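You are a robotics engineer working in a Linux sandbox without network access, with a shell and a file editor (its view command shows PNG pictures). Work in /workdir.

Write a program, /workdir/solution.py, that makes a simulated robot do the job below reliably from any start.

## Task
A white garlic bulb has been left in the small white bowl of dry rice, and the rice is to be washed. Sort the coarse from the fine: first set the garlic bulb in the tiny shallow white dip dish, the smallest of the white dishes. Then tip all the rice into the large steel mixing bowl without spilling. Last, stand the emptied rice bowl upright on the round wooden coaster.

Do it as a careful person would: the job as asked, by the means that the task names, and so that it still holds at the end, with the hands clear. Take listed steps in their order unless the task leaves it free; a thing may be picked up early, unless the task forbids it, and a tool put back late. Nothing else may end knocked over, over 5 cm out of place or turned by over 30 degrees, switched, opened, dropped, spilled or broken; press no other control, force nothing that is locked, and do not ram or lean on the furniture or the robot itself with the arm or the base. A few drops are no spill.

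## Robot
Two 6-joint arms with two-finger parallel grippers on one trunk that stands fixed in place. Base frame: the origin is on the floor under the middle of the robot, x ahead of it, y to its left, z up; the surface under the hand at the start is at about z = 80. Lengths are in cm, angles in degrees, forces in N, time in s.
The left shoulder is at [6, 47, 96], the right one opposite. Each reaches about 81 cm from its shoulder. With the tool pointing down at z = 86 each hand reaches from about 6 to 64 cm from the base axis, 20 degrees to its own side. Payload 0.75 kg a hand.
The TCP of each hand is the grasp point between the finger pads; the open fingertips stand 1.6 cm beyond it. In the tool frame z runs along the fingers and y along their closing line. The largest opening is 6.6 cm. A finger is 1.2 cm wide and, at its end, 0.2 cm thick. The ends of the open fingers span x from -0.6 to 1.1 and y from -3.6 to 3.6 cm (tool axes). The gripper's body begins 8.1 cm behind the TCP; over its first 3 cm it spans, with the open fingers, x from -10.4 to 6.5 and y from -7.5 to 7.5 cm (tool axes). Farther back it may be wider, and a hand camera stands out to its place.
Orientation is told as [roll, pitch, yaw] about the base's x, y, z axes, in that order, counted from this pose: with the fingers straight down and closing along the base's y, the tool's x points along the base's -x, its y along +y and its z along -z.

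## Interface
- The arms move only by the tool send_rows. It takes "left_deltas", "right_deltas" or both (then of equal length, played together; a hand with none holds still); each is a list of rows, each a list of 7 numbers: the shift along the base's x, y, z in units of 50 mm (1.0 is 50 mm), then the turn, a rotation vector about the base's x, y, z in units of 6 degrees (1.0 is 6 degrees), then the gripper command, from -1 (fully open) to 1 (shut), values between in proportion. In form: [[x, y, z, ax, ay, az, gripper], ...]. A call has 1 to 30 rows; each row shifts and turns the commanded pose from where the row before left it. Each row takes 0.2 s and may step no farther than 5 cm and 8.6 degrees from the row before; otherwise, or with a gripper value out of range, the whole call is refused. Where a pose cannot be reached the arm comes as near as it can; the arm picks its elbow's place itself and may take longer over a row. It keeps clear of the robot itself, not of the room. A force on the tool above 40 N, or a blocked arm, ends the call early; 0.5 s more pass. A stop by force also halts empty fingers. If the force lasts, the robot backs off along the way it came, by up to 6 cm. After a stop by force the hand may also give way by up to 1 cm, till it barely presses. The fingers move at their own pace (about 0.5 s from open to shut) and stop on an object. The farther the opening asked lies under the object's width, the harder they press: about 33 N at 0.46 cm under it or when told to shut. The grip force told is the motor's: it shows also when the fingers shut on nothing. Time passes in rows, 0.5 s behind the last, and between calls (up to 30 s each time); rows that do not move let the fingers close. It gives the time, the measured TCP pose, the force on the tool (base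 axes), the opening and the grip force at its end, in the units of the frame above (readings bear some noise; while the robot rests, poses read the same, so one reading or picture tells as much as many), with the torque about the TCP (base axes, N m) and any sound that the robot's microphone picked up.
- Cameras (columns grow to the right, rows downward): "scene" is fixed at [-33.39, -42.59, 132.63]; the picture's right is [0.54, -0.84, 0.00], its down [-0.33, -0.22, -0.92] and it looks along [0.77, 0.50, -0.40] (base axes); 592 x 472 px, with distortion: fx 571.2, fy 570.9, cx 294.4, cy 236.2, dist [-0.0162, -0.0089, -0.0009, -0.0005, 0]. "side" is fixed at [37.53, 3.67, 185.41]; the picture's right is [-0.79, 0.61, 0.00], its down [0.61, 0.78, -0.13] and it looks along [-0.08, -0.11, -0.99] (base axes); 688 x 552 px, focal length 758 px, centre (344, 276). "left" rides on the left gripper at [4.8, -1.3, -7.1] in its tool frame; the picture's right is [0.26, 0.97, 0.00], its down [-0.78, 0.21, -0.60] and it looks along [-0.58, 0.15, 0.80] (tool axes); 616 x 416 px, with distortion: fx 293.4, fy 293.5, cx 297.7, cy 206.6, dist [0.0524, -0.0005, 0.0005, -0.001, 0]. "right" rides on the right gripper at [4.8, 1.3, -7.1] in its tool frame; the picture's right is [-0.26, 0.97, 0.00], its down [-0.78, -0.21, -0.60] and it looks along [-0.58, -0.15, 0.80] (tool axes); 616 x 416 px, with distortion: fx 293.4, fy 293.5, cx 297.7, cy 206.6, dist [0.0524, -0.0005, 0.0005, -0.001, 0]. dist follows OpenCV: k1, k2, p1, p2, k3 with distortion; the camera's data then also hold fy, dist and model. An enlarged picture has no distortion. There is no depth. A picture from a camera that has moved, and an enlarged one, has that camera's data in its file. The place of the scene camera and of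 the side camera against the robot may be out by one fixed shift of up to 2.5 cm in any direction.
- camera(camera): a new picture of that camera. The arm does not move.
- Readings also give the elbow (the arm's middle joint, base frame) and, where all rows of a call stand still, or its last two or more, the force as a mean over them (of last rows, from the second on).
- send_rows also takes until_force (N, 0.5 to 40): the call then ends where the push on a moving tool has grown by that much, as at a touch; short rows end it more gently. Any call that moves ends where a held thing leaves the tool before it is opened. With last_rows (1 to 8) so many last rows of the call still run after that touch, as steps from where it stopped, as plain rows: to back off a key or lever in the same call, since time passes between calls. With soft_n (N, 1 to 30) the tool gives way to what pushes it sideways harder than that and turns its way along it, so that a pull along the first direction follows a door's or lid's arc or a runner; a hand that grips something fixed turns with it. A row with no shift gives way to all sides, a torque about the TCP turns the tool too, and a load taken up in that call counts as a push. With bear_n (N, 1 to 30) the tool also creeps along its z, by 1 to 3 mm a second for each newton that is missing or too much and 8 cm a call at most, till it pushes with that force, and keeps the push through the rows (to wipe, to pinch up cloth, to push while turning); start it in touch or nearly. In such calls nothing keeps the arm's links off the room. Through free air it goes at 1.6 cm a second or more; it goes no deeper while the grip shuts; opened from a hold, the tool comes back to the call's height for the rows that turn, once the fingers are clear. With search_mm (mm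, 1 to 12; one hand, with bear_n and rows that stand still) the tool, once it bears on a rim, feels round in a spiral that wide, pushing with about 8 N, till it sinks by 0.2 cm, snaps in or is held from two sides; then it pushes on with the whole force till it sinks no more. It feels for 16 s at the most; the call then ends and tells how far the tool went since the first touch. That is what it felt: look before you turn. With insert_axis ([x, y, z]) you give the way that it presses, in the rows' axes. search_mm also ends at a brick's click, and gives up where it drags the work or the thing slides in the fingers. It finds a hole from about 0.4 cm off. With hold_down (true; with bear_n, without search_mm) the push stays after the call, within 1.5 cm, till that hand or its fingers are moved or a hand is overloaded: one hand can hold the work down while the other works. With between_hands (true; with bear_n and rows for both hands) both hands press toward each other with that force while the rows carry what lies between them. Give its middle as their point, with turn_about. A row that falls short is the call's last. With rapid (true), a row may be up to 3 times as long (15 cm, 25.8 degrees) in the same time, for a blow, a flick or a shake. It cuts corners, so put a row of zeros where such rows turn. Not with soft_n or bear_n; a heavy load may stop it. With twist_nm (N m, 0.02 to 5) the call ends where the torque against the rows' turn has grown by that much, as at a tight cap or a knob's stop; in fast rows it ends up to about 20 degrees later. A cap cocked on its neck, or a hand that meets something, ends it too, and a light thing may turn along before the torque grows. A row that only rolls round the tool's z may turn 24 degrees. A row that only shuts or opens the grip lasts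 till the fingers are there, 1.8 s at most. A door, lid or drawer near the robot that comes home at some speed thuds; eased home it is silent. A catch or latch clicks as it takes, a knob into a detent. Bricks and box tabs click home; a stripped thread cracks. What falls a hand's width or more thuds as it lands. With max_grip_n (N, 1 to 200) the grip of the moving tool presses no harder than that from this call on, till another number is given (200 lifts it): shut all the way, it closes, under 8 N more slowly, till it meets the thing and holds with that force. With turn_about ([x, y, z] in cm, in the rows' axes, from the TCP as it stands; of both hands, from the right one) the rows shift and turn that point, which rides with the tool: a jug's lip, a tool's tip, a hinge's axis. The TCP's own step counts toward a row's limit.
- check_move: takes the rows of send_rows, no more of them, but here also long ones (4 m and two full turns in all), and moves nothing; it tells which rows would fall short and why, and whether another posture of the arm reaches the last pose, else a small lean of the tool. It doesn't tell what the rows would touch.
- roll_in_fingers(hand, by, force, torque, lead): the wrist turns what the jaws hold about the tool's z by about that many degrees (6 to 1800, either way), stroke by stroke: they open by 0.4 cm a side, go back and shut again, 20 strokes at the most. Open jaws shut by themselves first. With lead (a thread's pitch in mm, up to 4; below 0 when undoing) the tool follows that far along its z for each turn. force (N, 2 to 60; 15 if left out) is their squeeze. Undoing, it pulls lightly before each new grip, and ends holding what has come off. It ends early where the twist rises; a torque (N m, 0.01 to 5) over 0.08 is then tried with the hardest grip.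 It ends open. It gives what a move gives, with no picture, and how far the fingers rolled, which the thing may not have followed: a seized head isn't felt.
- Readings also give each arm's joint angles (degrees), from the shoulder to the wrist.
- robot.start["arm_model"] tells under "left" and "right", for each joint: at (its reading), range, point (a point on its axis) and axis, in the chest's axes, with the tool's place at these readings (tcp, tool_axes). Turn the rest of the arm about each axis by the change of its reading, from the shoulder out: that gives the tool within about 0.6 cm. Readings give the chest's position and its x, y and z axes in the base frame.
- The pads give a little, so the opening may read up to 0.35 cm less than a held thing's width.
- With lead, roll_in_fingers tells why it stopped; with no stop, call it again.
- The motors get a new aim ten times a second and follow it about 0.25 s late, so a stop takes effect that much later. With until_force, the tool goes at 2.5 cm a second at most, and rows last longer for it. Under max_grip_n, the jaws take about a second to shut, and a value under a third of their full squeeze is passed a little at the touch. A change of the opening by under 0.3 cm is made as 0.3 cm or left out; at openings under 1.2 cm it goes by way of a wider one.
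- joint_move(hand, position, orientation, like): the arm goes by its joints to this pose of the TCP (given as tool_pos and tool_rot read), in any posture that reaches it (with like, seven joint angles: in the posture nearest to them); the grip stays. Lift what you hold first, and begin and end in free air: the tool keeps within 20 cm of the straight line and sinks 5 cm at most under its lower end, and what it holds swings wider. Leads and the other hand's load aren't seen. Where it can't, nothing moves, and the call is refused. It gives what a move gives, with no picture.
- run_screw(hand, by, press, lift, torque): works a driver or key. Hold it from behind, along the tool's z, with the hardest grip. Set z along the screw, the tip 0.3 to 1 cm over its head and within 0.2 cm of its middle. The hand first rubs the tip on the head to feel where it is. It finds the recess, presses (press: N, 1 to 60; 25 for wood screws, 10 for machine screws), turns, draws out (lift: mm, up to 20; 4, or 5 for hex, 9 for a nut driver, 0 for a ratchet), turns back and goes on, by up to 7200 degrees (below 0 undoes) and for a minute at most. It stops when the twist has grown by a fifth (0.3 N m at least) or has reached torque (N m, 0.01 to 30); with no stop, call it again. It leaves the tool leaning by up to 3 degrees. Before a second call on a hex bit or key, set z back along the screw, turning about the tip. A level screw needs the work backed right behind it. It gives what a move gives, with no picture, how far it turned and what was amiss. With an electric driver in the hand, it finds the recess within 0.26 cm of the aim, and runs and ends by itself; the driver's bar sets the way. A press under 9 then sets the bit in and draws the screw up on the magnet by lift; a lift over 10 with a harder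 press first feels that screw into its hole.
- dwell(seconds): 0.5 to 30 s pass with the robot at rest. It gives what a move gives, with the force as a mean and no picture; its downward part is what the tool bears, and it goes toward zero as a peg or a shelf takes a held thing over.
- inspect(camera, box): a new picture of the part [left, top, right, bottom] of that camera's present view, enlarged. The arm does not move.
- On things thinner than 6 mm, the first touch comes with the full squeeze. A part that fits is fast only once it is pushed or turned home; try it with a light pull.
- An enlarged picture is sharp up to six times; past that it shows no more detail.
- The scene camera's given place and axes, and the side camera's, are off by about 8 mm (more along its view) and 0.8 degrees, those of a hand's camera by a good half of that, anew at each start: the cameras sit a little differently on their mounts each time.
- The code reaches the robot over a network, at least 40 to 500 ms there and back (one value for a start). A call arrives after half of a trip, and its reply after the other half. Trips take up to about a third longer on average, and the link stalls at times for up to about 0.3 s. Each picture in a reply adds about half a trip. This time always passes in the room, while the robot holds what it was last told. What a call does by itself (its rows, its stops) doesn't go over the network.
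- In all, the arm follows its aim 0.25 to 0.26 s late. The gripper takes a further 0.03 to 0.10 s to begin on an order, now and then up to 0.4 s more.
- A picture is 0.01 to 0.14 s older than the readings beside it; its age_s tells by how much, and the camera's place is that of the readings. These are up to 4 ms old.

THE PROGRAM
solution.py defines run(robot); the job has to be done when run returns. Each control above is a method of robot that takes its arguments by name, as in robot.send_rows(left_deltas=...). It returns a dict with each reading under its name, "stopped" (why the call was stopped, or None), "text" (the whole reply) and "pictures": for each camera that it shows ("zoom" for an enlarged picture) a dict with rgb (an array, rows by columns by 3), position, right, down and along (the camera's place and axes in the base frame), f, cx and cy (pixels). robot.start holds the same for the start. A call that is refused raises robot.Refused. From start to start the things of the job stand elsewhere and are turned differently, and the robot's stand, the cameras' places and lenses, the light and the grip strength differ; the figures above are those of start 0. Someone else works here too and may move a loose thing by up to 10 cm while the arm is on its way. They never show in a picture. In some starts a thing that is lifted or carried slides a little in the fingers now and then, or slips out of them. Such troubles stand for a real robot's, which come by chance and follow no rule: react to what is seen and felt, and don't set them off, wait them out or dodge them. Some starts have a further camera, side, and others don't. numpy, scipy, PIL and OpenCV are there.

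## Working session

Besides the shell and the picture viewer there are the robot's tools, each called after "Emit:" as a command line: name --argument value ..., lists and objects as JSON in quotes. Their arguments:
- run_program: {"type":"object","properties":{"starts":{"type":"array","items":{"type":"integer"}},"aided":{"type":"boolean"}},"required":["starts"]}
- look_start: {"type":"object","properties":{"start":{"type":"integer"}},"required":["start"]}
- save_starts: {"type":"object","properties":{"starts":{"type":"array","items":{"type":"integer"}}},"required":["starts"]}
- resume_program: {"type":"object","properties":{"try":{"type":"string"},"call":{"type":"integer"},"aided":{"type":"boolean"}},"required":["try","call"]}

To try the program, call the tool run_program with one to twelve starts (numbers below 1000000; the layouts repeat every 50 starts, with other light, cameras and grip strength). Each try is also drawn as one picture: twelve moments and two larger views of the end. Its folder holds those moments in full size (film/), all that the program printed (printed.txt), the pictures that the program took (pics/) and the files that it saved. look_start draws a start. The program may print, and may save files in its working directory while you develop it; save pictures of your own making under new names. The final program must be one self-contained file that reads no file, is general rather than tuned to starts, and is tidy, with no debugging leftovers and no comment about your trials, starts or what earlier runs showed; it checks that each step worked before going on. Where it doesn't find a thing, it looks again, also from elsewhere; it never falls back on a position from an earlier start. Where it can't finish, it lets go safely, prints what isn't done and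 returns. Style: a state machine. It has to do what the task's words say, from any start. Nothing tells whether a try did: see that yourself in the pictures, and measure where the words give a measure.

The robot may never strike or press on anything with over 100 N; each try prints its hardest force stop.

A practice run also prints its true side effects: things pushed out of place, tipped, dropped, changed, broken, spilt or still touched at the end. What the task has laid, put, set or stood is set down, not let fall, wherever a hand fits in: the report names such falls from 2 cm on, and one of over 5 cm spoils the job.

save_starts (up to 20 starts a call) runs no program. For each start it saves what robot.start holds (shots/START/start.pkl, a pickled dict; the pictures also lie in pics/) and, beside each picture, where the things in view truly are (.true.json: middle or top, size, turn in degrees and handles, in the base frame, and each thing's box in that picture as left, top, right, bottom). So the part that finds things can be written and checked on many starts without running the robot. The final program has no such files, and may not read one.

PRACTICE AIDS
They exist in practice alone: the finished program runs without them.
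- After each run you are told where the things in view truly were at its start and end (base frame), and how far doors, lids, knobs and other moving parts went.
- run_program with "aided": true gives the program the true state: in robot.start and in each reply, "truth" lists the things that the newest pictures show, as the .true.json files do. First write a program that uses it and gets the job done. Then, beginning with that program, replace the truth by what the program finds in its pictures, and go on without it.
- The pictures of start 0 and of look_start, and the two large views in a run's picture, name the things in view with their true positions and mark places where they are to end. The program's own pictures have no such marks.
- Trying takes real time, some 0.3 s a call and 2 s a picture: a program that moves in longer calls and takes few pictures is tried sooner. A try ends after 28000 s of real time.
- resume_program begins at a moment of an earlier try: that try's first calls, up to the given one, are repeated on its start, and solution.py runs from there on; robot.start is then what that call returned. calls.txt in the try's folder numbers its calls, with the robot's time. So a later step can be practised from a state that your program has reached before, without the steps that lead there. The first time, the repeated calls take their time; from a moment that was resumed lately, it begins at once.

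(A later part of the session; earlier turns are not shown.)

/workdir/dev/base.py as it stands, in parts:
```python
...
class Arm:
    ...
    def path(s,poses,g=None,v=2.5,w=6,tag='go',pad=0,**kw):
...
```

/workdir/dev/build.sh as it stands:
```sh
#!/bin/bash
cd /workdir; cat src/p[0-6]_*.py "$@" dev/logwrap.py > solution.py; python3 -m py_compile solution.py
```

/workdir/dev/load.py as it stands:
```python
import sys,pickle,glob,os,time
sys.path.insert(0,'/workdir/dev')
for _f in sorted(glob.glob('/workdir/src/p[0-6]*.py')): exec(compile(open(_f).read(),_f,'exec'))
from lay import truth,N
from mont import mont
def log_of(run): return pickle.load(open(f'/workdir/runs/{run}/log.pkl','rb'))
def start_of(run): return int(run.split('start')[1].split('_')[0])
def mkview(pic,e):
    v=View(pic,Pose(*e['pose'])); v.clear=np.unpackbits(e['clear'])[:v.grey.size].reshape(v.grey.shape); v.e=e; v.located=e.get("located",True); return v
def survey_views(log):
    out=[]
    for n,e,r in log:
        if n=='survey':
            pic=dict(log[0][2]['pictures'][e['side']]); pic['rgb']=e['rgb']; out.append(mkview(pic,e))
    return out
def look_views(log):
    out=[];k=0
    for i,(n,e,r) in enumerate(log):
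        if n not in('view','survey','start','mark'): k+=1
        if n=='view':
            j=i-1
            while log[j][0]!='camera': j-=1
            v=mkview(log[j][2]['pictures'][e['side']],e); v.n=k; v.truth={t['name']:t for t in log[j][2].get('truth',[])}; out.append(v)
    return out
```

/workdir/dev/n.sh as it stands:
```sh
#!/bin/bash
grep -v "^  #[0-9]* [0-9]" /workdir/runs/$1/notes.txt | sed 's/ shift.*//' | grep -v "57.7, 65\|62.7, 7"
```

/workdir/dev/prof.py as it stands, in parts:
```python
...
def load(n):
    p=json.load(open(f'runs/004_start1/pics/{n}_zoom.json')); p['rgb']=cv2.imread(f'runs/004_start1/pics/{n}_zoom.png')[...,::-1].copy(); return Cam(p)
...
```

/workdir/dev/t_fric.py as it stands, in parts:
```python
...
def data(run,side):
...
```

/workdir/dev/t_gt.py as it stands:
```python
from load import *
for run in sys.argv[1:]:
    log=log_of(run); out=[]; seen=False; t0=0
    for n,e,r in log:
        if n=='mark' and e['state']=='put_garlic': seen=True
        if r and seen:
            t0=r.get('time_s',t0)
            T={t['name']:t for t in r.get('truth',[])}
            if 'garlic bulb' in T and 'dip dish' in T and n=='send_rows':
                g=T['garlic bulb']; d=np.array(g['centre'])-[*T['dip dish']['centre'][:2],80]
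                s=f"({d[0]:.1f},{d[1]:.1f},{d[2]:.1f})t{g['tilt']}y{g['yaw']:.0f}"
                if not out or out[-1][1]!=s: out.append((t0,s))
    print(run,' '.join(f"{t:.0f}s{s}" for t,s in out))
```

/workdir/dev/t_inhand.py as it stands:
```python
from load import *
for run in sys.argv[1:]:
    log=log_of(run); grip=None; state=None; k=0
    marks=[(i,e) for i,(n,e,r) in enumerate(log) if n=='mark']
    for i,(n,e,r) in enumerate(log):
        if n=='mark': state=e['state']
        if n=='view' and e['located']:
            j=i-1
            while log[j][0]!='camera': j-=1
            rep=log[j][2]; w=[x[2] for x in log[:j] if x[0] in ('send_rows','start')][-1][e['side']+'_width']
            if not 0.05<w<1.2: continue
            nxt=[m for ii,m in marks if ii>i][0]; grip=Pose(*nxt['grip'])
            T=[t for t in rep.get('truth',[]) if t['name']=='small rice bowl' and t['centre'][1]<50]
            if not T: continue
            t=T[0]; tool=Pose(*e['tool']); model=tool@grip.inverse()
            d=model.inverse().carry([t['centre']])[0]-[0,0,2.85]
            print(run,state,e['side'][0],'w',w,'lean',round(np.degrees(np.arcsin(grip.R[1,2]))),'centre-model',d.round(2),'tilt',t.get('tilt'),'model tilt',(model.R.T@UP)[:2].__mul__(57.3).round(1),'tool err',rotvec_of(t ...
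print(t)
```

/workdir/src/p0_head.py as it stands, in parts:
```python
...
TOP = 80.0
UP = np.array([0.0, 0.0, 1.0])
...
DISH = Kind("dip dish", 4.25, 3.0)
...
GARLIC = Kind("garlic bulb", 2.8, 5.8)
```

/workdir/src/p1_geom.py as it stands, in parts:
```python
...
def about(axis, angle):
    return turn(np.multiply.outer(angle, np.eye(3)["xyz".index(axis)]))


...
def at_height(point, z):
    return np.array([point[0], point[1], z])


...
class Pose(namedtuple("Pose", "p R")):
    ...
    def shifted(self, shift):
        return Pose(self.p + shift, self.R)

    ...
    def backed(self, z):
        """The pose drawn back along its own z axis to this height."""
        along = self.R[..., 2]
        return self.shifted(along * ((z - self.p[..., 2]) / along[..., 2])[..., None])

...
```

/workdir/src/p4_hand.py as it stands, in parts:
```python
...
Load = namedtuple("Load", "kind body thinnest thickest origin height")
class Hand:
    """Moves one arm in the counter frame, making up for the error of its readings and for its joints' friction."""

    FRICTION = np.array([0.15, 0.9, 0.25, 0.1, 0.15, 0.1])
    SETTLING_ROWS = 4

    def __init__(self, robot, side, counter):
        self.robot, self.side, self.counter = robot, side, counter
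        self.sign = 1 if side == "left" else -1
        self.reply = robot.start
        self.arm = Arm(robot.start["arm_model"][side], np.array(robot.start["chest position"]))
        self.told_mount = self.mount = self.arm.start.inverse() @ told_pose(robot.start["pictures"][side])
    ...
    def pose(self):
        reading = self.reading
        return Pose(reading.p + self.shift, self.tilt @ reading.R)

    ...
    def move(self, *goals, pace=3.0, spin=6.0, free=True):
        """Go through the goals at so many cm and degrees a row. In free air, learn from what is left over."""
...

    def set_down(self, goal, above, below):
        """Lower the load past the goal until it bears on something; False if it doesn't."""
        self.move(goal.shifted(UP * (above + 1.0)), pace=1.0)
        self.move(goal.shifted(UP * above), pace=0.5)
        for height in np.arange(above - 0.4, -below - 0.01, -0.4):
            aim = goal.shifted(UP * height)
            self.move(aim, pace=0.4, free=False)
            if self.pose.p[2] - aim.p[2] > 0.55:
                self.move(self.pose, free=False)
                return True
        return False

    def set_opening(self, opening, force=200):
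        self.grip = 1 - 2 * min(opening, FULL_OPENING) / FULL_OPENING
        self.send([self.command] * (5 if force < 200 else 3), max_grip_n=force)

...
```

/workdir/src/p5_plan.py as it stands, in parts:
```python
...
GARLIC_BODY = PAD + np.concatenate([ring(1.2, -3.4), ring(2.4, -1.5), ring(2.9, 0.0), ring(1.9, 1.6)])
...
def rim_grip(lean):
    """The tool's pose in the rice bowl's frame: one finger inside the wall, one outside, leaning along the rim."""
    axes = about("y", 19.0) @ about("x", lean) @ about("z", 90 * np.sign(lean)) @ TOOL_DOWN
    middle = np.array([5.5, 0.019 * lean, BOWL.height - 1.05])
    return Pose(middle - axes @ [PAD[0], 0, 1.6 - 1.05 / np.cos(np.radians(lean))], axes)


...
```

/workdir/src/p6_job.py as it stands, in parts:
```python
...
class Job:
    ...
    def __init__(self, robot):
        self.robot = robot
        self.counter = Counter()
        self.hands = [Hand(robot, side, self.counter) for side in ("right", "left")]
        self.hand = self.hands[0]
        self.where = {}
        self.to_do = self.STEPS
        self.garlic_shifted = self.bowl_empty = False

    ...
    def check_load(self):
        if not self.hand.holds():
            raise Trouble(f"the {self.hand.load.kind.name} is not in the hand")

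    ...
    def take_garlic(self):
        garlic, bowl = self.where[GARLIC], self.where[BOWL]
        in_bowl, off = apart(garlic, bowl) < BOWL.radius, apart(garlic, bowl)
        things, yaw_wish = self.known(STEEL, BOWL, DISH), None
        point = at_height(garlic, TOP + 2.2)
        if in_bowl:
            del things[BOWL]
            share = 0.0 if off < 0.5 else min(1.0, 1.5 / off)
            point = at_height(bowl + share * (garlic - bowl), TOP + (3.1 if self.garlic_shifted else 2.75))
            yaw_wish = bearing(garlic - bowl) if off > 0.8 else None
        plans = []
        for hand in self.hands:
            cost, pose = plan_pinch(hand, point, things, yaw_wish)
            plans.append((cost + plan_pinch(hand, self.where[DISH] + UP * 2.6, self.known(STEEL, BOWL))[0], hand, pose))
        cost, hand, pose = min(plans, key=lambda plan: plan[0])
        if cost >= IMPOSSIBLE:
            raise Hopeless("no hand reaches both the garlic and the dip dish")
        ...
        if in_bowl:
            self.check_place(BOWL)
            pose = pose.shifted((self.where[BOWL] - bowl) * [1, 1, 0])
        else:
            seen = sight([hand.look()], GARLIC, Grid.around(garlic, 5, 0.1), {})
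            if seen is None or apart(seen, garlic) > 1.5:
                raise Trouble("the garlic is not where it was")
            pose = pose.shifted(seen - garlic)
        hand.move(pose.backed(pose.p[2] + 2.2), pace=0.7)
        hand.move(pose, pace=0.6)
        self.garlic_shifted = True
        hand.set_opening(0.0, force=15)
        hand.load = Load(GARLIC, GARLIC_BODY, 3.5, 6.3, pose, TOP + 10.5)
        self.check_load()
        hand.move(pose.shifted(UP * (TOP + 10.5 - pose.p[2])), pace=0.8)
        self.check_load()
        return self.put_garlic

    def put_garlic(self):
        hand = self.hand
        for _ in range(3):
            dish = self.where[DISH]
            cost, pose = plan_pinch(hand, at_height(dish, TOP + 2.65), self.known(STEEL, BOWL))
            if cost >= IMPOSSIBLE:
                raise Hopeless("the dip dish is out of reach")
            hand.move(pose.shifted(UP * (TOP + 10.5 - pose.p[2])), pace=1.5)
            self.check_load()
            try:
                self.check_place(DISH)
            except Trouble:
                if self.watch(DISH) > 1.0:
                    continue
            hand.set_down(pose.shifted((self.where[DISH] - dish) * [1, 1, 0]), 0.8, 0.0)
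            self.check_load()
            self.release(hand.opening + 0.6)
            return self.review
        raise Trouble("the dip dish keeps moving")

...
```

View /tmp/m.png

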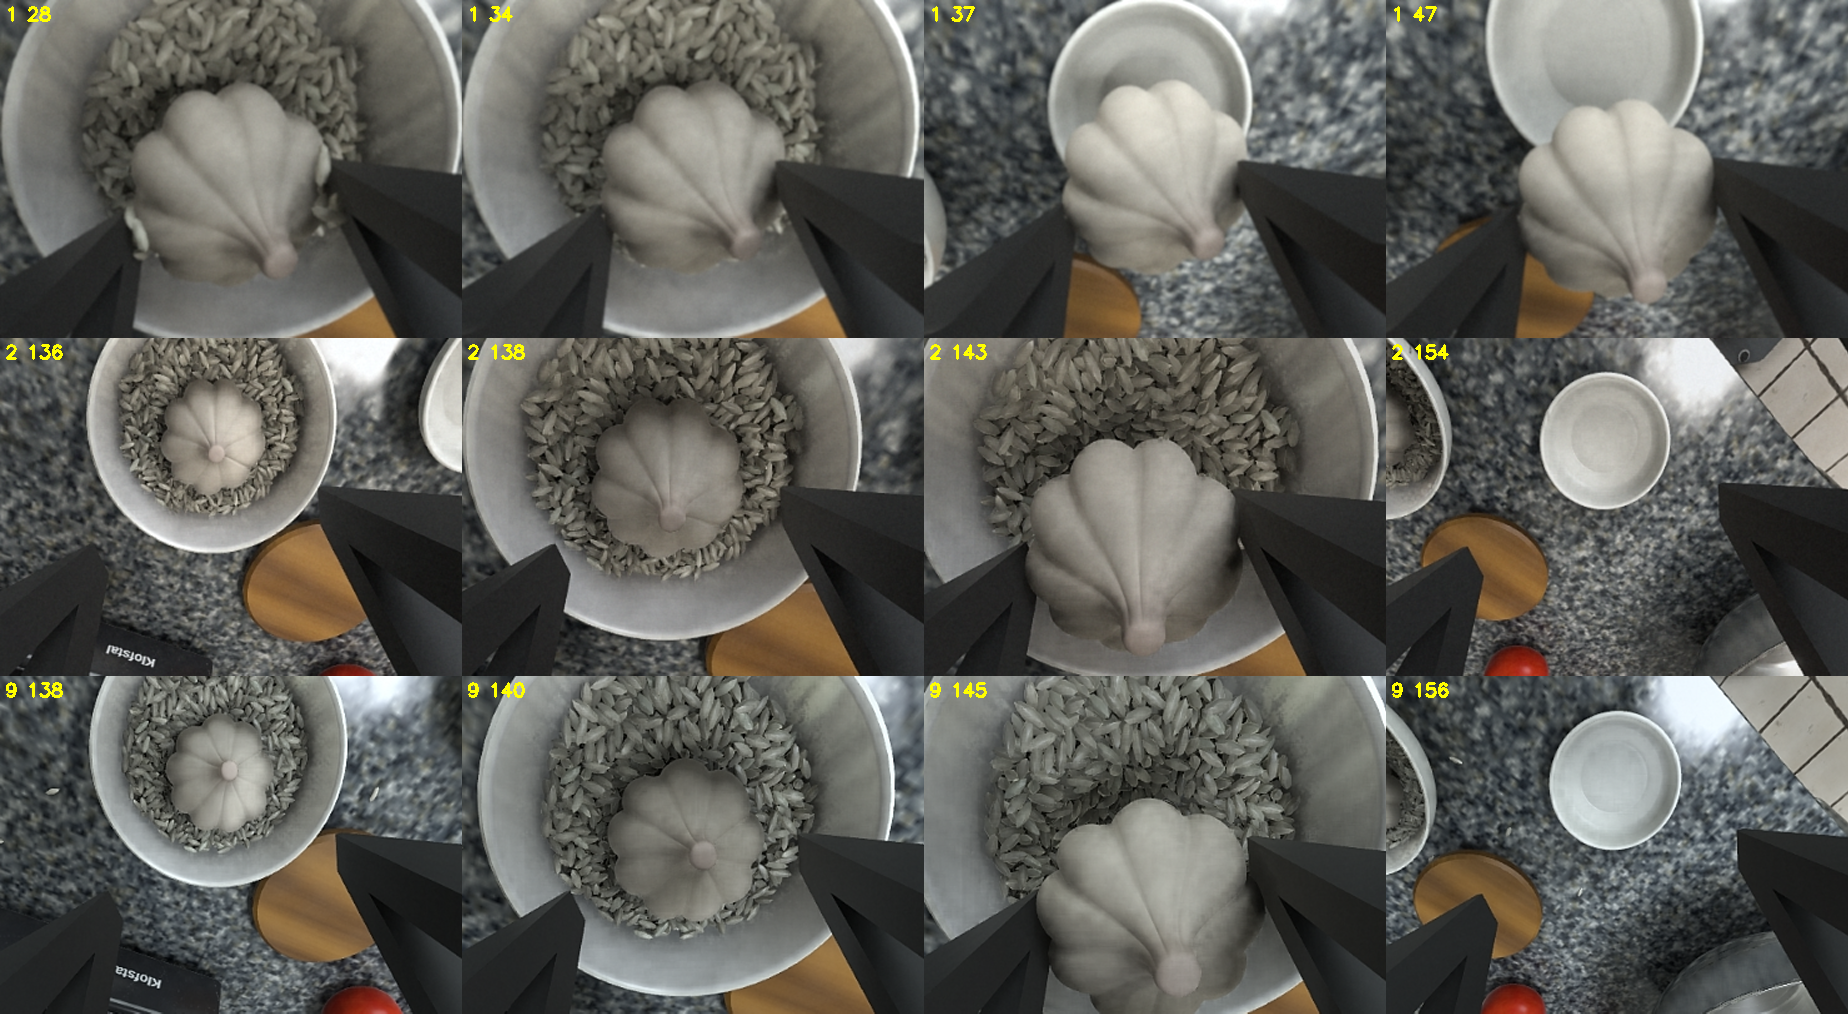

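```bash
cd /workdir && python3 dev/t_fric.py 012_start1 012_start2 012_start9 013_start1 013_start2 013_start9; python3 - <<'E'
import sys; sys.path.insert(0,'/workdir/dev')
from t_fric import *
np.set_printoptions(precision=2,suppress=True,linewidth=160)
D=data('013_start9','right')
for d in D[6:32]: print(d['t'],len(d['qs'])-1,'dcmd',(d['qs'][-1]-d['qs'][0])[[0,1,2,4]],'dq',(d['q']-d['q0'])[[0,1,2,4]],'e',(d['qs'][-1]-d['q'])[[0,1,2,4]],d['w'],d['p'])
E
dev/n.sh 013_start9 | sed -n '/STATE take_garlic/,$p' | head -42 | cut -c1-120
```

```text
012_start1 right F0.12±0.16 F1.13±0.16 F0.35±0.25 F0.05±0.46 F0.24±0.24 F0.03±0.20
012_start2 right F0.09±0.20 F1.01±0.19 F0.41±0.24 F-0.09±0.33 F0.15±0.21 F0.06±0.40
012_start9 right F0.06±0.18 F1.23±1.14 F0.48±2.12 F-0.04±0.33 F0.43±1.04 F-0.02±0.27
013_start1 right F0.12±0.13 F1.17±0.19 F0.38±0.22 F0.02±0.27 F0.21±0.24 F-0.01±0.21
013_start2 right F0.17±0.25 F1.00±0.35 F0.35±0.46 F-0.02±0.31 F0.10±0.23 F0.15±0.32
013_start9 right F0.12±0.27 F0.94±0.64 F0.38±0.80 F-0.06±0.35 F0.15±0.41 F0.05±0.32
40.8 3 dcmd [0. 0. 0. 0.] dq [ 0.01 -0.03  0.    0.02] e [ 0.56 -1.31 -0.05 -0.43] 5.9 [ 43.22 -18.69 100.96]
42.6 6 dcmd [ 0.62  8.69 -3.64 -3.76] dq [ 0.57  6.66 -2.46 -3.95] e [ 0.61  0.71 -1.24 -0.24] 5.9 [ 45.04 -16.73  96.65]
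45.5 10 dcmd [ -0.55   3.67   9.51 -12.93] dq [ -0.29   3.54   9.11 -13.03] e [ 0.36  0.84 -0.84 -0.14] 5.9 [ 45.3  -16.76  88.93]
48.2 9 dcmd [ 0.02  2.41  2.48 -4.79] dq [-0.08  2.01  3.14 -5.37] e [ 0.45  1.24 -1.5   0.43] 5.9 [ 45.25 -16.88  85.66]
50.6 9 dcmd [ 0.4   1.73  0.29 -1.7 ] dq [ 0.    1.75  0.27 -1.52] e [ 0.85  1.21 -1.48  0.25] 5.9 [ 45.28 -16.86  84.02]
52.8 5 dcmd [0. 0. 0. 0.] dq [ 0.11  0.06  0.06 -0.13] e [ 0.74  1.15 -1.54  0.37] 5.45 [ 45.26 -16.84  83.94]
55.4 10 dcmd [ 0.1  -4.59 -2.79  5.18] dq [ 0.28 -2.34 -2.16  4.79] e [ 0.55 -1.1  -2.16  0.77] 5.4 [ 45.1 -16.7  87. ]
57.9 8 dcmd [-0.62  3.04  1.94 -3.45] dq [-0.58  0.9   0.89 -2.58] e [ 0.5   1.04 -1.12 -0.1 ] 5.4 [ 45.53 -16.82  85.79]
59.1 3 dcmd [0. 0. 0. 0.] dq [ 0.04  0.    0.07 -0.08] e [ 0.46  1.03 -1.19 -0.01] 6.1 [ 45.52 -16.83  85.75]
60.0 2 dcmd [0. 0. 0. 0.] dq [-0.    0.06 -0.05  0.09] e [ 0.47  0.97 -1.14 -0.1 ] 6.1 [ 45.51 -16.84  85.72]
62.8 5 dcmd [0. 0. 0. 0.] dq [-0.07 -0.55  0.25 -0.49] e [ 0.54  1.52 -1.39  0.39] 3.35 [ 45.63 -16.78  86.08]
65.9 3 dcmd [0. 0. 0. 0.] dq [-0.04  0.04 -0.07  0.13] e [ 0.04 -0.04  0.07 -0.13] 3.16 [ 45.47 -16.62  87.71]
68.1 8 dcmd [-0.03 -2.95 -2.75  4.8 ] dq [ 0.01 -1.25 -2.62  4.57] e [ 0.   -1.73 -0.06  0.1 ] 3.16 [ 45.42 -16.7   90.08]
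70.3 8 dcmd [ 0.03 -3.7  -7.15 10.15] dq [-0.03 -3.26 -7.85 10.7 ] e [ 0.06 -2.17  0.63 -0.46] 3.16 [ 45.36 -16.73  96.92]
71.7 3 dcmd [0. 0. 0. 0.] dq [ 0.01 -0.05 -0.1   0.05] e [ 0.05 -2.12  0.73 -0.51] 6.56 [ 45.37 -16.71  97.02]
74.6 12 dcmd [ 18.     5.54 -13.93  10.84] dq [ 17.64   3.32 -13.36  10.56] e [ 0.41  0.1   0.16 -0.23] 6.56 [ 34.96  -5.19 101.11]
77.5 9 dcmd [-18.22 -11.41  16.65  -6.08] dq [-17.41  -9.08  15.3   -5.62] e [-0.39 -2.22  1.51 -0.69] 6.56 [ 43.04 -18.2  100.82]
79.4 3 dcmd [0. 0. 0. 0.] dq [-0.08 -0.07  0.13 -0.36] e [-0.31 -2.16  1.39 -0.33] 5.86 [ 43.14 -18.21 100.81]
81.4 7 dcmd [  0.38  13.14 -11.41   0.12] dq [ -0.14  10.93 -10.41  -0.23] e [0.21 0.05 0.38 0.01] 5.86 [ 46.69 -15.55  96.9 ]
84.4 10 dcmd [  0.26   3.22  10.47 -13.26] dq [  0.36   2.73  10.54 -12.97] e [ 0.11  0.55  0.31 -0.28] 5.86 [ 46.39 -15.38  89.01]
87.1 9 dcmd [-0.06  2.54  2.2  -4.82] dq [ 0.01  2.07  2.71 -4.99] e [ 0.04  1.02 -0.2  -0.1 ] 5.86 [ 46.45 -15.37  85.81]
89.5 9 dcmd [-0.07  1.71  0.5  -2.06] dq [ 0.03  1.7   0.57 -2.16] e [-0.06  1.02 -0.27 -0.  ] 5.87 [ 46.51 -15.25  84.01]
91.7 5 dcmd [0. 0. 0. 0.] dq [ 0.02  0.09  0.12 -0.21] e [-0.08  0.93 -0.38  0.2 ] 5.25 [ 46.51 -15.27  83.87]
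94.3 10 dcmd [-0.4  -4.35 -3.02  5.4 ] dq [-0.36 -1.6  -2.92  5.31] e [-0.11 -1.83 -0.48  0.3 ] 5.22 [ 46.73 -15.56  86.74]
96.8 8 dcmd [ 0.57  2.38  2.5  -3.67] dq [ 0.16  0.19  1.15 -2.43] e [ 0.29  0.36  0.87 -0.94] 5.22 [ 46.75 -15.22  86.  ]
98.2 3 dcmd [0. 0. 0. 0.] dq [ 0.09 -0.05  0.23 -0.28] e [ 0.2   0.41  0.64 -0.66] 5.93 [ 46.71 -15.19  85.93]
STATE take_garlic
  #21 look r True tool [ 45.08 -17.08  96.78]
  #23 look r True tool [ 45.34 -17.08  89.  ]
     check_place rice bowl [ 45.01 -17.38  80.  ]
       truth g[44.8, -17.0, 86.3] t1 f83.7
  #28 look r True tool [ 45.13 -16.99  87.07]
       truth g[45.2, -17.0, 85.1] t2 f82.5
       truth g[45.0, -17.0, 84.3] t4 f81.4
       truth g[45.3, -17.2, 83.5] t8 f80.5
       truth g[48.7, -14.8, 86.0] t20 f82.3 b[47.7, -15.4, 84.3] t14 f79.6
EXC Trouble('the right arm fell short: stopped in row 3 (right hand): the held thing left the tool; the commanded pose i
STATE recover
       truth g[46.9, -14.8, 84.1] t27 f80.1 b[46.3, -15.6, 82.8] t0 f80.0
STATE review
  #39 look r True tool [ 34.95  -5.41 101.3 ]
     sight dip dish [36.36 -3.26 80.  ]
     sight garlic bulb None
STATE seek_garlic
  #41 look r True tool [ 43.06 -18.57 101.02]
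     sight rice bowl [ 46.3  -15.93  80.  ]
     sight garlic bulb [ 47.4 -14.5  80. ]
STATE take_garlic
  #44 look r True tool [ 46.7  -15.88  97.05]
  #46 look r True tool [ 46.44 -15.67  89.07]
     check_place rice bowl [ 46.3  -15.91  80.  ]
       truth g[47.3, -15.2, 86.9] t25 f83.0
  #51 look r True tool [ 46.77 -15.87  86.8 ]
       truth g[47.3, -14.9, 86.2] t26 f82.3
       truth g[46.6, -15.6, 84.2] t7 f81.2 b[46.4, -16.5, 82.8] t0 f80.0
       truth g[46.5, -15.7, 83.6] t9 f80.5
       truth g[46.1, -15.9, 83.9] t16 f80.5
EXC Trouble('the right arm fell short: stopped in row 7 (right hand): the held thing left the tool; the commanded pose i
STATE recover
       truth g[46.4, -15.8, 84.0] t11 f80.8
STATE review
  #62 look r True tool [ 35.05  -4.92 101.95]
     sight dip dish [36.36 -3.27 80.  ]
     sight garlic bulb None
STATE seek_garlic
  #64 look r True tool [ 44.28 -17.82 101.36]
     sight rice bowl [ 46.44 -16.83  80.  ]
     sight garlic bulb [ 46.6 -15.9  80. ]
```

```bash
cd /workdir && python3 - <<'E'
def sub(path, old, new):
    s=open(path).read(); assert s.count(old)==1,(path,old); open(path,'w').write(s.replace(old,new))
sub('src/p4_hand.py','[0.15, 0.9, 0.25, 0.1, 0.15, 0.1]','[0.13, 1.1, 0.4, 0.05, 0.18, 0.05]')
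sub('src/p4_hand.py','''    def set_down(self''','''    def lower(self, goal):
        """Come down to the goal in two steps; the first takes up the play in the joints."""
        self.move(goal.shifted(UP * 1.0), pace=0.8)
        self.move(goal, pace=0.4)

    def set_down(self''')
sub('src/p5_plan.py','about("y", 19.0)','about("y", 12.0)')
sub('src/p5_plan.py','0.019 * lean','-0.005 * lean')
s=open('src/p6_job.py').read()
s=s.replace('point = at_height(garlic, TOP + 2.2)','point = at_height(garlic, TOP + 1.9)')
s=s.replace('TOP + (3.1 if self.garlic_shifted else 2.75)','TOP + 3.05')
s=s.replace('self.garlic_shifted = self.bowl_empty = False','self.bowl_empty = False')
a=s.index('        hand.move(pose.backed(pose.p[2] + 2.2), pace=0.7)'); b=s.index('    def put_garlic')
s=s[:a]+'''        hand.move(pose.backed(pose.p[2] + 1.6), pace=0.7)
        hand.move(pose, pace=0.4)
        self.pinch_garlic(pose)
        if in_bowl:
            hand.move(pose.shifted(UP * 3.2), pace=0.7)
            self.check_load()
            hand.lower(pose.shifted(UP * 1.15))
            hand.load = None
            hand.set_opening(hand.opening + 0.8)
            hand.move(pose.shifted(UP * 0.5), pace=0.4)
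            self.pinch_garlic(pose.shifted(UP * 0.5))
        hand.move(pose.shifted(UP * (hand.load.height - pose.p[2])), pace=0.8)
        self.check_load()
        return self.put_garlic

    def pinch_garlic(self, pose):
        self.hand.set_opening(0.0, force=15)
        self.hand.load = Load(GARLIC, GARLIC_BODY, 4.0, 6.3, pose, TOP + 10.5)
        self.check_load()

'''+s[b:]
s=s.replace('at_height(dish, TOP + 2.65)','at_height(dish, TOP + 3.05)')
s=s.replace('hand.set_down(pose.shifted((self.where[DISH] - dish) * [1, 1, 0]), 0.8, 0.0)','hand.lower(pose.shifted((self.where[DISH] - dish) * [1, 1, 0]))')
open('src/p6_job.py','w').write(s)
E
dev/build.sh
```

```text
(no output)
```

Emit:
run_program --starts '[2,9,4,5,6,10]' --aided true

```text
start 2: the program ran to its end; ended at 217 s after 93 calls; force stops 0; side effects: none; picture: runs/014_start2/film.png
truly, at the start (base frame, cm): garlic bulb middle [40.0, -22.0, 83.3], turned -90.0 degrees; dip dish middle [31.9, -9.3, 81.5], turned -169.0 degrees; small rice bowl middle [40.0, -22.0, 82.8], turned -90.0 degrees; steel mixing bowl middle [33.7, 17.0, 86.2], turned 174.0 degrees; round wooden coaster middle [47.0, -10.0, 80.7], turned -90.0 degrees; scrap of leek skin middle [24.0, 62.3, 80.1], turned -85.0 degrees; leek middle [51.1, 58.6, 82.9], turned -90.0 degrees; bamboo chopping board middle [40.4, 64.5, 80.9], turned -90.0 degrees
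truly, at the end (base frame, cm): garlic bulb middle [32.3, -9.0, 83.4], turned -81.0 degrees; dip dish middle [31.9, -9.3, 81.5], turned -169.0 degrees; small rice bowl middle [46.5, -9.7, 84.2], turned -98.0 degrees; steel mixing bowl middle [33.7, 17.0, 86.2], turned 174.0 degrees; round wooden coaster middle [47.0, -10.0, 80.7], turned -90.0 degrees; bamboo chopping board middle [40.4, 64.5, 80.9], turned -90.0 degrees; leek middle [51.1, 58.6, 82.9], turned -90.0 degrees; dial middle [55.0, -61.0, 84.8], turned to 0.0 degrees (shut 0.0, open 355.0); ginger root middle [53.5, -53.0, 81.1], turned -10.0 degrees; pepper mill's head middle [65.0, -65.0, 94.7], turned to 0.0 degrees (shut 0.0, open 360.0); kitchen timer middle [55.0, -61.0, 81.7], turned -100.0 degrees
truly, parts that move: induction plate heat dial turns from 210 (shut) to 0 (open) degrees: 210 at the start, 210 to 210 on the way, 210 at the end; dial turns from 0 (shut) to 355 (open) degrees: 0 at the start, 0 to 0 on the way, 0 at the end; pepper mill's head turns from 0 (shut) to 360 (open) degrees: 0 at the start, 0 to 0 on the way, 0 at the end; kitchen scale tare button slides from 0 (shut) to 2 (open) mm: -0 at the start, -0 to -0 on the way, -0 at the end; top drawer slides from 0 (shut) to 475 (open) mm: 0 at the start, 0 to 0 on the way, 0 at the end; second drawer slides from 0 (shut) to 475 (open) mm: 0 at the start, 0 to 0 on the way, 0 at the end; left pan cupboard door turns from 0 (shut) to 108 (open) degrees: 0 at the start, 0 to 0 on the way, 0 at the end
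Done.

start 9: the program ran to its end; ended at 206 s after 92 calls; force stops 1, the hardest at 40 N; side effects: none; picture: runs/014_start9/film.png
truly, at the start (base frame, cm): garlic bulb middle [45.0, -17.0, 83.3], turned -90.0 degrees; dip dish middle [36.4, -3.0, 81.5], turned -144.0 degrees; small rice bowl middle [45.0, -17.0, 82.8], turned -90.0 degrees; steel mixing bowl middle [43.0, 21.0, 86.2], turned -90.0 degrees; round wooden coaster middle [52.0, -5.0, 80.7], turned -90.0 degrees; scrap of leek skin middle [29.0, 67.3, 80.1], turned -85.0 degrees
truly, at the end (base frame, cm): garlic bulb middle [36.7, -2.3, 83.6], turned -86.0 degrees; dip dish middle [36.4, -3.0, 81.5], turned -145.0 degrees; small rice bowl middle [51.5, -4.7, 84.2], turned -87.0 degrees; steel mixing bowl middle [43.0, 21.0, 86.2], turned -90.0 degrees; round wooden coaster middle [52.0, -5.0, 80.7], turned -90.0 degrees; bamboo chopping board middle [45.4, 69.5, 80.9], turned -90.0 degrees; leek middle [56.1, 63.6, 82.9], turned -90.0 degrees; dial middle [60.0, -56.0, 84.8], turned to 0.0 degrees (shut 0.0, open 355.0)
truly, parts that move: induction plate heat dial turns from 210 (shut) to 0 (open) degrees: 210 at the start, 210 to 210 on the way, 210 at the end; kitchen scale tare button slides from 0 (shut) to 2 (open) mm: -0 at the start, -0 to -0 on the way, -0 at the end; top drawer slides from 0 (shut) to 475 (open) mm: 0 at the start, 0 to 0 on the way, 0 at the end; left pan cupboard door turns from 0 (shut) to 108 (open) degrees: 0 at the start, 0 to 0 on the way, 0 at the end; second drawer slides from 0 (shut) to 475 (open) mm: 0 at the start, 0 to 0 on the way, 0 at the end; dial turns from 0 (shut) to 355 (open) degrees: 0 at the start,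 0 to 0 on the way, 0 at the end
stand_bowl: the right arm fell short: stopped in row 3 (right hand): the force on the tool passed its limit at 40 N (the readings are from after the stop); the commanded pose is now the measured one
Done.

start 4: the program ran to its end; ended at 211 s after 91 calls; force stops 0; side effects: none; picture: runs/014_start4/film.png
truly, at the start (base frame, cm): garlic bulb middle [45.0, -27.0, 83.3], turned -90.0 degrees; dip dish middle [35.4, -8.4, 81.5], turned -51.0 degrees; small rice bowl middle [45.0, -27.0, 82.8], turned -90.0 degrees; steel mixing bowl middle [40.2, 17.1, 86.2], turned -89.0 degrees; round wooden coaster middle [52.0, -15.0, 80.7], turned -90.0 degrees; scrap of leek skin middle [29.0, 57.3, 80.1], turned -85.0 degrees; bamboo chopping board middle [45.4, 59.5, 80.9], turned -90.0 degrees; leek middle [56.1, 53.6, 82.9], turned -90.0 degrees
truly, at the end (base frame, cm): garlic bulb middle [35.3, -8.8, 83.4], turned -64.0 degrees; dip dish middle [35.4, -8.4, 81.5], turned -51.0 degrees; small rice bowl middle [51.7, -13.3, 84.2], turned -58.0 degrees; steel mixing bowl middle [40.2, 17.1, 86.2], turned -89.0 degrees; round wooden coaster middle [52.0, -15.0, 80.7], turned -90.0 degrees; bamboo chopping board middle [45.4, 59.5, 80.9], turned -90.0 degrees; leek middle [56.1, 53.6, 82.9], turned -90.0 degrees
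truly, parts that move: induction plate heat dial turns from 210 (shut) to 0 (open) degrees: 210 at the start, 210 to 210 on the way, 210 at the end; kitchen scale tare button slides from 0 (shut) to 2 (open) mm: -0 at the start, -0 to -0 on the way, -0 at the end; top drawer slides from 0 (shut) to 475 (open) mm: 0 at the start, 0 to 0 on the way, 0 at the end; dial turns from 0 (shut) to 355 (open) degrees: 0 at the start, 0 to 0 on the way, 0 at the end; second drawer slides from 0 (shut) to 475 (open) mm: 0 at the start, 0 to 0 on the way, 0 at the end
Done.

start 5: the program ran to its end; ended at 207 s after 91 calls; force stops 0; side effects: none; picture: runs/014_start5/film.png
truly, at the start (base frame, cm): garlic bulb middle [40.0, -17.0, 83.3], turned -90.0 degrees; dip dish middle [35.4, -4.3, 81.5], turned -94.0 degrees; small rice bowl middle [40.0, -17.0, 82.8], turned -90.0 degrees; steel mixing bowl middle [34.1, 18.2, 86.2], turned 176.0 degrees; round wooden coaster middle [47.0, -5.0, 80.7], turned -90.0 degrees; scrap of leek skin middle [24.0, 67.3, 80.1], turned -85.0 degrees; leek middle [51.1, 63.6, 82.9], turned -90.0 degrees; bamboo chopping board middle [40.4, 69.5, 80.9], turned -90.0 degrees
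truly, at the end (base frame, cm): garlic bulb middle [35.9, -4.6, 83.4], turned -118.0 degrees; dip dish middle [35.4, -4.3, 81.5], turned -94.0 degrees; small rice bowl middle [46.3, -4.7, 84.2], turned -77.0 degrees; steel mixing bowl middle [34.1, 18.2, 86.2], turned 176.0 degrees; round wooden coaster middle [47.0, -5.0, 80.7], turned -90.0 degrees; dial middle [55.0, -56.0, 84.8], turned to 0.0 degrees (shut 0.0, open 355.0); leek middle [51.1, 63.6, 82.9], turned -90.0 degrees; bamboo chopping board middle [40.4, 69.5, 80.9], turned -90.0 degrees; pepper mill's head middle [65.0, -60.0, 94.7], turned to 0.0 degrees (shut 0.0, open 360.0); ginger root middle [53.5, -48.0, 81.1], turned -10.0 degrees; kitchen timer middle [55.0, -56.0, 81.7], turned -100.0 degrees
truly, parts that move: induction plate heat dial turns from 210 (shut) to 0 (open) degrees: 210 at the start, 210 to 210 on the way, 210 at the end; dial turns from 0 (shut) to 355 (open) degrees: 0 at the start, 0 to 0 on the way, 0 at the end; pepper mill's head turns from 0 (shut) to 360 (open) degrees: 0 at the start, 0 to 0 on the way, 0 at the end; kitchen scale tare button slides from 0 (shut) to 2 (open) mm: -0 at the start, -0 to -0 on the way, -0 at the end
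Done.

start 6: the program ran to its end; ended at 411 s after 169 calls; force stops 0; side effects: none; picture: runs/014_start6/film.png
truly, at the start (base frame, cm): garlic bulb middle [45.0, -17.0, 83.3], turned -90.0 degrees; dip dish middle [32.4, -4.8, 81.5], turned 163.0 degrees; small rice bowl middle [45.0, -17.0, 82.8], turned -90.0 degrees; steel mixing bowl middle [41.4, 25.3, 86.2], turned 90.0 degrees; round wooden coaster middle [48.1, -1.9, 80.7], turned 175.0 degrees
truly, at the end (base frame, cm): garlic bulb middle [32.6, -4.3, 83.4], turned -76.0 degrees; dip dish middle [32.4, -4.8, 81.5], turned 163.0 degrees; small rice bowl middle [48.0, -2.2, 84.2], turned -30.0 degrees; steel mixing bowl middle [41.4, 25.3, 86.2], turned 90.0 degrees; round wooden coaster middle [48.1, -1.9, 80.7], turned 175.0 degrees; bamboo chopping board middle [45.4, 69.5, 80.9], turned -90.0 degrees; leek middle [56.1, 63.6, 82.9], turned -90.0 degrees; dial middle [60.0, -56.0, 84.8], turned to 0.0 degrees (shut 0.0, open 355.0)
truly, parts that move: induction plate heat dial turns from 210 (shut) to 0 (open) degrees: 210 at the start, 210 to 210 on the way, 210 at the end; kitchen scale tare button slides from 0 (shut) to 2 (open) mm: -0 at the start, -0 to -0 on the way, -0 at the end; top drawer slides from 0 (shut) to 475 (open) mm: 0 at the start, 0 to 0 on the way, 0 at the end; left pan cupboard door turns from 0 (shut) to 108 (open) degrees: 0 at the start, 0 to 0 on the way, 0 at the end; second drawer slides from 0 (shut) to 475 (open) mm: 0 at the start, 0 to 0 on the way, 0 at the end; dial turns from 0 (shut) to 355 (open) degrees: 0 at the start, 0 to 0 on the way, 0 at the end
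take_bowl: the rice bowl is not where it was
take_bowl: the rice bowl is not where it was
take_bowl: the rice bowl is not where it was
take_bowl: the rice bowl is not where it was
take_bowl: the rice bowl is not where it was
Done.

start 10: the program ran to its end; ended at 476 s after 183 calls; force stops 0; side effects: none; picture: runs/014_start10/film.png
truly, at the start (base frame, cm): garlic bulb middle [40.0, -27.0, 83.3], turned -90.0 degrees; dip dish middle [29.5, -9.1, 81.5], turned 174.0 degrees; small rice bowl middle [40.0, -27.0, 82.8], turned -90.0 degrees; steel mixing bowl middle [38.0, 11.0, 86.2], turned -90.0 degrees; round wooden coaster middle [42.4, -10.6, 80.7], turned -80.0 degrees; scrap of leek skin middle [24.0, 57.3, 80.1], turned -85.0 degrees; bamboo chopping board middle [40.4, 59.5, 80.9], turned -90.0 degrees; leek middle [51.1, 53.6, 82.9], turned -90.0 degrees
truly, at the end (base frame, cm): garlic bulb middle [29.8, -8.7, 83.4], turned -71.0 degrees; dip dish middle [29.5, -9.1, 81.5], turned 174.0 degrees; small rice bowl middle [40.3, -26.5, 82.8], turned -83.0 degrees; steel mixing bowl middle [38.0, 11.0, 86.2], turned -90.0 degrees; round wooden coaster middle [42.4, -10.6, 80.7], turned -80.0 degrees; bamboo chopping board middle [40.4, 59.5, 80.9], turned -90.0 degrees; leek middle [51.1, 53.6, 82.9], turned -90.0 degrees; induction plate heat dial middle [56.4, -41.0, 83.7], turned to 210.0 degrees (shut 210.0, open 0.0); dial middle [55.0, -66.0, 84.8], turned to 0.0 degrees (shut 0.0, open 355.0); ginger root middle [53.5, -58.0, 81.1], turned -10.0 degrees; glass wok lid middle [34.8, 78.0, 83.9], turned -90.0 degrees
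truly, parts that move: induction plate heat dial turns from 210 (shut) to 0 (open) degrees: 210 at the start, 210 to 210 on the way, 210 at the end; kitchen scale tare button slides from 0 (shut) to 2 (open) mm: -0 at the start, -0 to -0 on the way, -0 at the end; dial turns from 0 (shut) to 355 (open) degrees: 0 at the start, 0 to 0 on the way, 0 at the end; top drawer slides from 0 (shut) to 475 (open) mm: 0 at the start, 0 to 0 on the way, 0 at the end; left pan cupboard door turns from 0 (shut) to 108 (open) degrees: 0 at the start, 0 to 0 on the way, 0 at the end; second drawer slides from 0 (shut) to 475 (open) mm: 0 at the start, 0 to 0 on the way, 0 at the end
stand_bowl: the coaster is not to be seen
stand_bowl: the coaster is not to be seen
stand_bowl: the coaster is not to be seen
stand_bowl: the coaster is not to be seen
stand_bowl: the coaster is not to be seen
stand_bowl: the coaster is not to be seen
Giving up: stand_bowl keeps failing
Not done: tip the rice into the steel bowl; stand the rice bowl on the coaster
```

```bash
cd /workdir && sed -n '/STATE stand_bowl/,/STATE recover/p' runs/014_start9/notes.txt | head -24 | cut -c1-200; echo; dev/n.sh 014_start6 | sed -n '/STATE take_bowl/,$p' | head -8; echo;  dev/n.sh 014_start10 | sed -n '/STATE stand_bowl/,$p' | head -16; python3 dev/t_inhand.py 014_start2 014_start9 014_start4 014_start5 014_start6 | cut -c1-120; python3 dev/t_gt.py 014_start2 014_start9 014_start4 014_start5 014_start6 014_start10 | cut -c1-400
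```

```text
STATE stand_bowl
  #68 153.20 r 20 [33.63, 19.42, 102.31] [50.3, -54.7, 36.7] F [-14.2, -20.6, -2.9] w 0.45 33.00 stopped in row 3 (right hand): the force on the tool passed its limit at 40 N (the readings are from af
       truth b[36.2, 20.3, 97.1] t41 f89.5
EXC Trouble('the right arm fell short: stopped in row 3 (right hand): the force on the tool passed its limit at 40 N (the readings are from after the stop); the commanded pose is now the measured one'
STATE recover
STATE stand_bowl
  #70 159.20 r 19 [43.43, -6.93, 100.45] [-13.1, -45.3, 88.2] F [14.6, 12.2, -3.1] w 0.45 33.10  stops so far=1, the hardest at 40 N
       truth b[48.3, -7.6, 97.8] t1 f94.8
  #71 look r True tool [ 43.23  -6.95 100.39] shift [-0.2  -0.02 -0.06] tilt [-1.54 -1.49  1.81]
  #72 162.00 r 10 [45.69, -4.58, 93.36] [-14.1, -44.6, 88.3] F [-11.5, -10.6, 1.0] w 0.45 33.10  stops so far=1, the hardest at 40 N
       truth b[50.5, -5.3, 90.8] t1 f87.9
  #73 look r True tool [45.38 -4.49 93.26] shift [-0.31  0.09 -0.1 ] tilt [-1.36 -1.49  2.01]
  #74 166.90 l 20 [23.75, 6.07, 104.07] [5.2, -12.9, -39.4] F [-2.9, 11.0, -3.1] w 6.60 0.10  stops so far=1, the hardest at 40 N
  #75 look l True tool [ 23.58   6.52 104.52] shift [-0.17  0.45  0.45] tilt [-1.41  4.17  2.59]
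  #76 171.80 l 20 [30.03, 49.54, 116.26] [1.5, -5.2, -2.7] F [11.5, -0.3, 8.7] w 6.60 0.00  stops so far=1, the hardest at 40 N
     sight coaster [51.2 -5.  80. ]
  #77 174.30 r 9 [46.43, -4.84, 88.61] [-14.7, -44.8, 88.5] F [1.2, 0.9, 4.4] w 0.45 32.90  stops so far=1, the hardest at 40 N
       truth b[51.2, -5.4, 86.1] t0 f83.2
  #78 176.00 r 6 [46.31, -4.47, 87.67] [-14.6, -45.1, 88.3] F [2.5, 0.9, 4.4] w 0.45 32.90  stops so far=1, the hardest at 40 N
       truth b[51.1, -5.0, 85.1] t1 f82.2
  #79 177.60 r 5 [46.51, -4.57, 87.31] [-14.5, -45.4, 88.0] F [1.4, 1.5, 3.7] w 0.45 32.80  stops so far=1, the hardest at 40 N
       truth b[51.2, -5.1, 84.8] t1 f81.8
  #80 179.40 r 6 [46.47, -4.59, 86.85] [-14.4, -45.3, 88.0] F [0.4, -0.9, 3.3] w 0.45 33.40  stops so far=1, the hardest at 40 N
       truth b[51.2, -5.1, 84.3] t1 f81.4

STATE take_bowl
     plan_grip 2.41 left lean -45.00 [ 47.59 -12.76  85.03]
  #49 look l True tool [36.57 -4.89 96.15]
  #51 look l True tool [42.46 -8.61 90.48]
EXC Trouble('the rice bowl is not where it was')
STATE recover
STATE review
  #57 look l True tool [ 29.99  -0.06 100.92]

STATE stand_bowl
       truth b[39.2, -13.2, 98.9] t2 f95.8
  #69 look r True tool [ 34.35 -10.35 101.57]
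       truth b[41.8, -10.5, 90.9] t2 f87.8
  #71 look r True tool [36.96 -7.69 93.5 ]
  #73 look l True tool [ 24.44  12.23 111.29]
     sight coaster None
  #76 look l True tool [ 31.88  17.51 117.11]
     sight coaster None
  #79 look l True tool [ 31.91  30.03 117.23]
     sight coaster None
  #82 look l True tool [ 24.41  24.1  111.96]
     sight coaster None
EXC Trouble('the coaster is not to be seen')
STATE recover
       truth b[42.0, -10.6, 98.0] t2 f94.9
014_start2 take_bowl r w 0.42 lean -35 centre-model [ 0.08  0.05 -0.05] tilt 3 model tilt [-0.4 -1.7] tool err 0.0
014_start2 stand_bowl r w 0.34 lean -35 centre-model [ 0.02 -0.16 -0.41] tilt 5 model tilt [-0.  -0.6] tool err 0.0
014_start2 stand_bowl r w 0.3 lean -35 centre-model [ 0.02 -0.13 -0.56] tilt 5 model tilt [0.3 0.3] tool err 0.0
014_start9 take_bowl r w 0.47 lean -45 centre-model [ 0.28 -0.25 -0.34] tilt 1 model tilt [ 0.1 -1. ] tool err 0.0
014_start9 stand_bowl r w 0.45 lean -45 centre-model [ 0.42 -0.17 -0.31] tilt 1 model tilt [1.1 0.2] tool err 0.0
014_start9 stand_bowl r w 0.45 lean -45 centre-model [ 0.38 -0.08 -0.26] tilt 0 model tilt [0.3 0.6] tool err 0.0
014_start4 take_bowl r w 0.57 lean -45 centre-model [ 0.08 -0.4  -0.03] tilt 5 model tilt [-0.3 -2.5] tool err 0.0
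014_start4 stand_bowl r w 0.42 lean -45 centre-model [-0.02 -1.15 -0.02] tilt 8 model tilt [1.  0.4] tool err 0.0
014_start4 stand_bowl r w 0.42 lean -45 centre-model [ 0.05 -1.2  -0.05] tilt 8 model tilt [0.7 0.3] tool err 0.0
014_start5 take_bowl r w 0.39 lean -35 centre-model [ 0.14  0.04 -0.05] tilt 2 model tilt [ 0.1 -1.4] tool err 0.0
014_start5 stand_bowl r w 0.39 lean -35 centre-model [ 0.2  -0.06 -0.02] tilt 1 model tilt [0.6 0.4] tool err 0.0
014_start5 stand_bowl r w 0.39 lean -35 centre-model [ 0.13 -0.01 -0.1 ] tilt 1 model tilt [0.4 0.2] tool err 0.0
014_start6 take_bowl l w 0.36 lean -45 centre-model [0.76 0.   0.42] tilt 4 model tilt [0.6 1.1] tool err 0.0
014_start6 stand_bowl l w 0.36 lean -45 centre-model [ 0.91 -0.63  0.41] tilt 8 model tilt [ 0.1 -4.4] tool err 0.0
014_start6 stand_bowl l w 0.36 lean -45 centre-model [ 0.84 -0.57  0.32] tilt 6 model tilt [-0.5 -2.1] tool err 0.0
{'name': 'small rice bowl', 'centre': [48.0, -1.2, 91.6], 'size': [11.6, 11.6, 5.7], 'yaw': -30.0, 'tilt': 6, 'foot_top_
014_start2 68s(0.0,0.3,9.8)t12y-81 72s(0.3,0.2,4.6)t13y-80 74s(0.1,0.1,3.6)t12y-80 75s(0.4,0.3,3.4)t3y-81
014_start9 70s(0.1,0.7,9.9)t20y-85 73s(0.3,-0.1,4.4)t19y-84 74s(0.3,0.4,3.7)t17y-84 76s(0.3,0.7,3.6)t14y-86
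014_start4 70s(0.0,0.0,9.9)t9y-65 73s(0.0,-0.1,4.7)t9y-65 75s(0.2,-0.1,3.6)t8y-65 76s(-0.1,-0.4,3.4)t0y-64
014_start5 69s(0.2,0.0,9.7)t7y-119 72s(0.2,-0.2,4.7)t6y-118 74s(0.3,-0.2,3.6)t6y-118 76s(0.5,-0.3,3.4)t0y-118
014_start6 72s(0.4,0.8,10.2)t8y-77 75s(0.3,0.4,4.8)t6y-76 77s(0.3,0.4,3.6)t6y-76 78s(0.2,0.5,3.4)t3y-76
014_start10 69s(-0.2,0.2,9.9)t25y-63 72s(-0.1,0.2,4.5)t24y-63 74s(0.1,0.4,3.8)t21y-64 75s(0.3,0.4,3.4)t0y-70 78s(0.3,0.4,3.4)t0y-71
```

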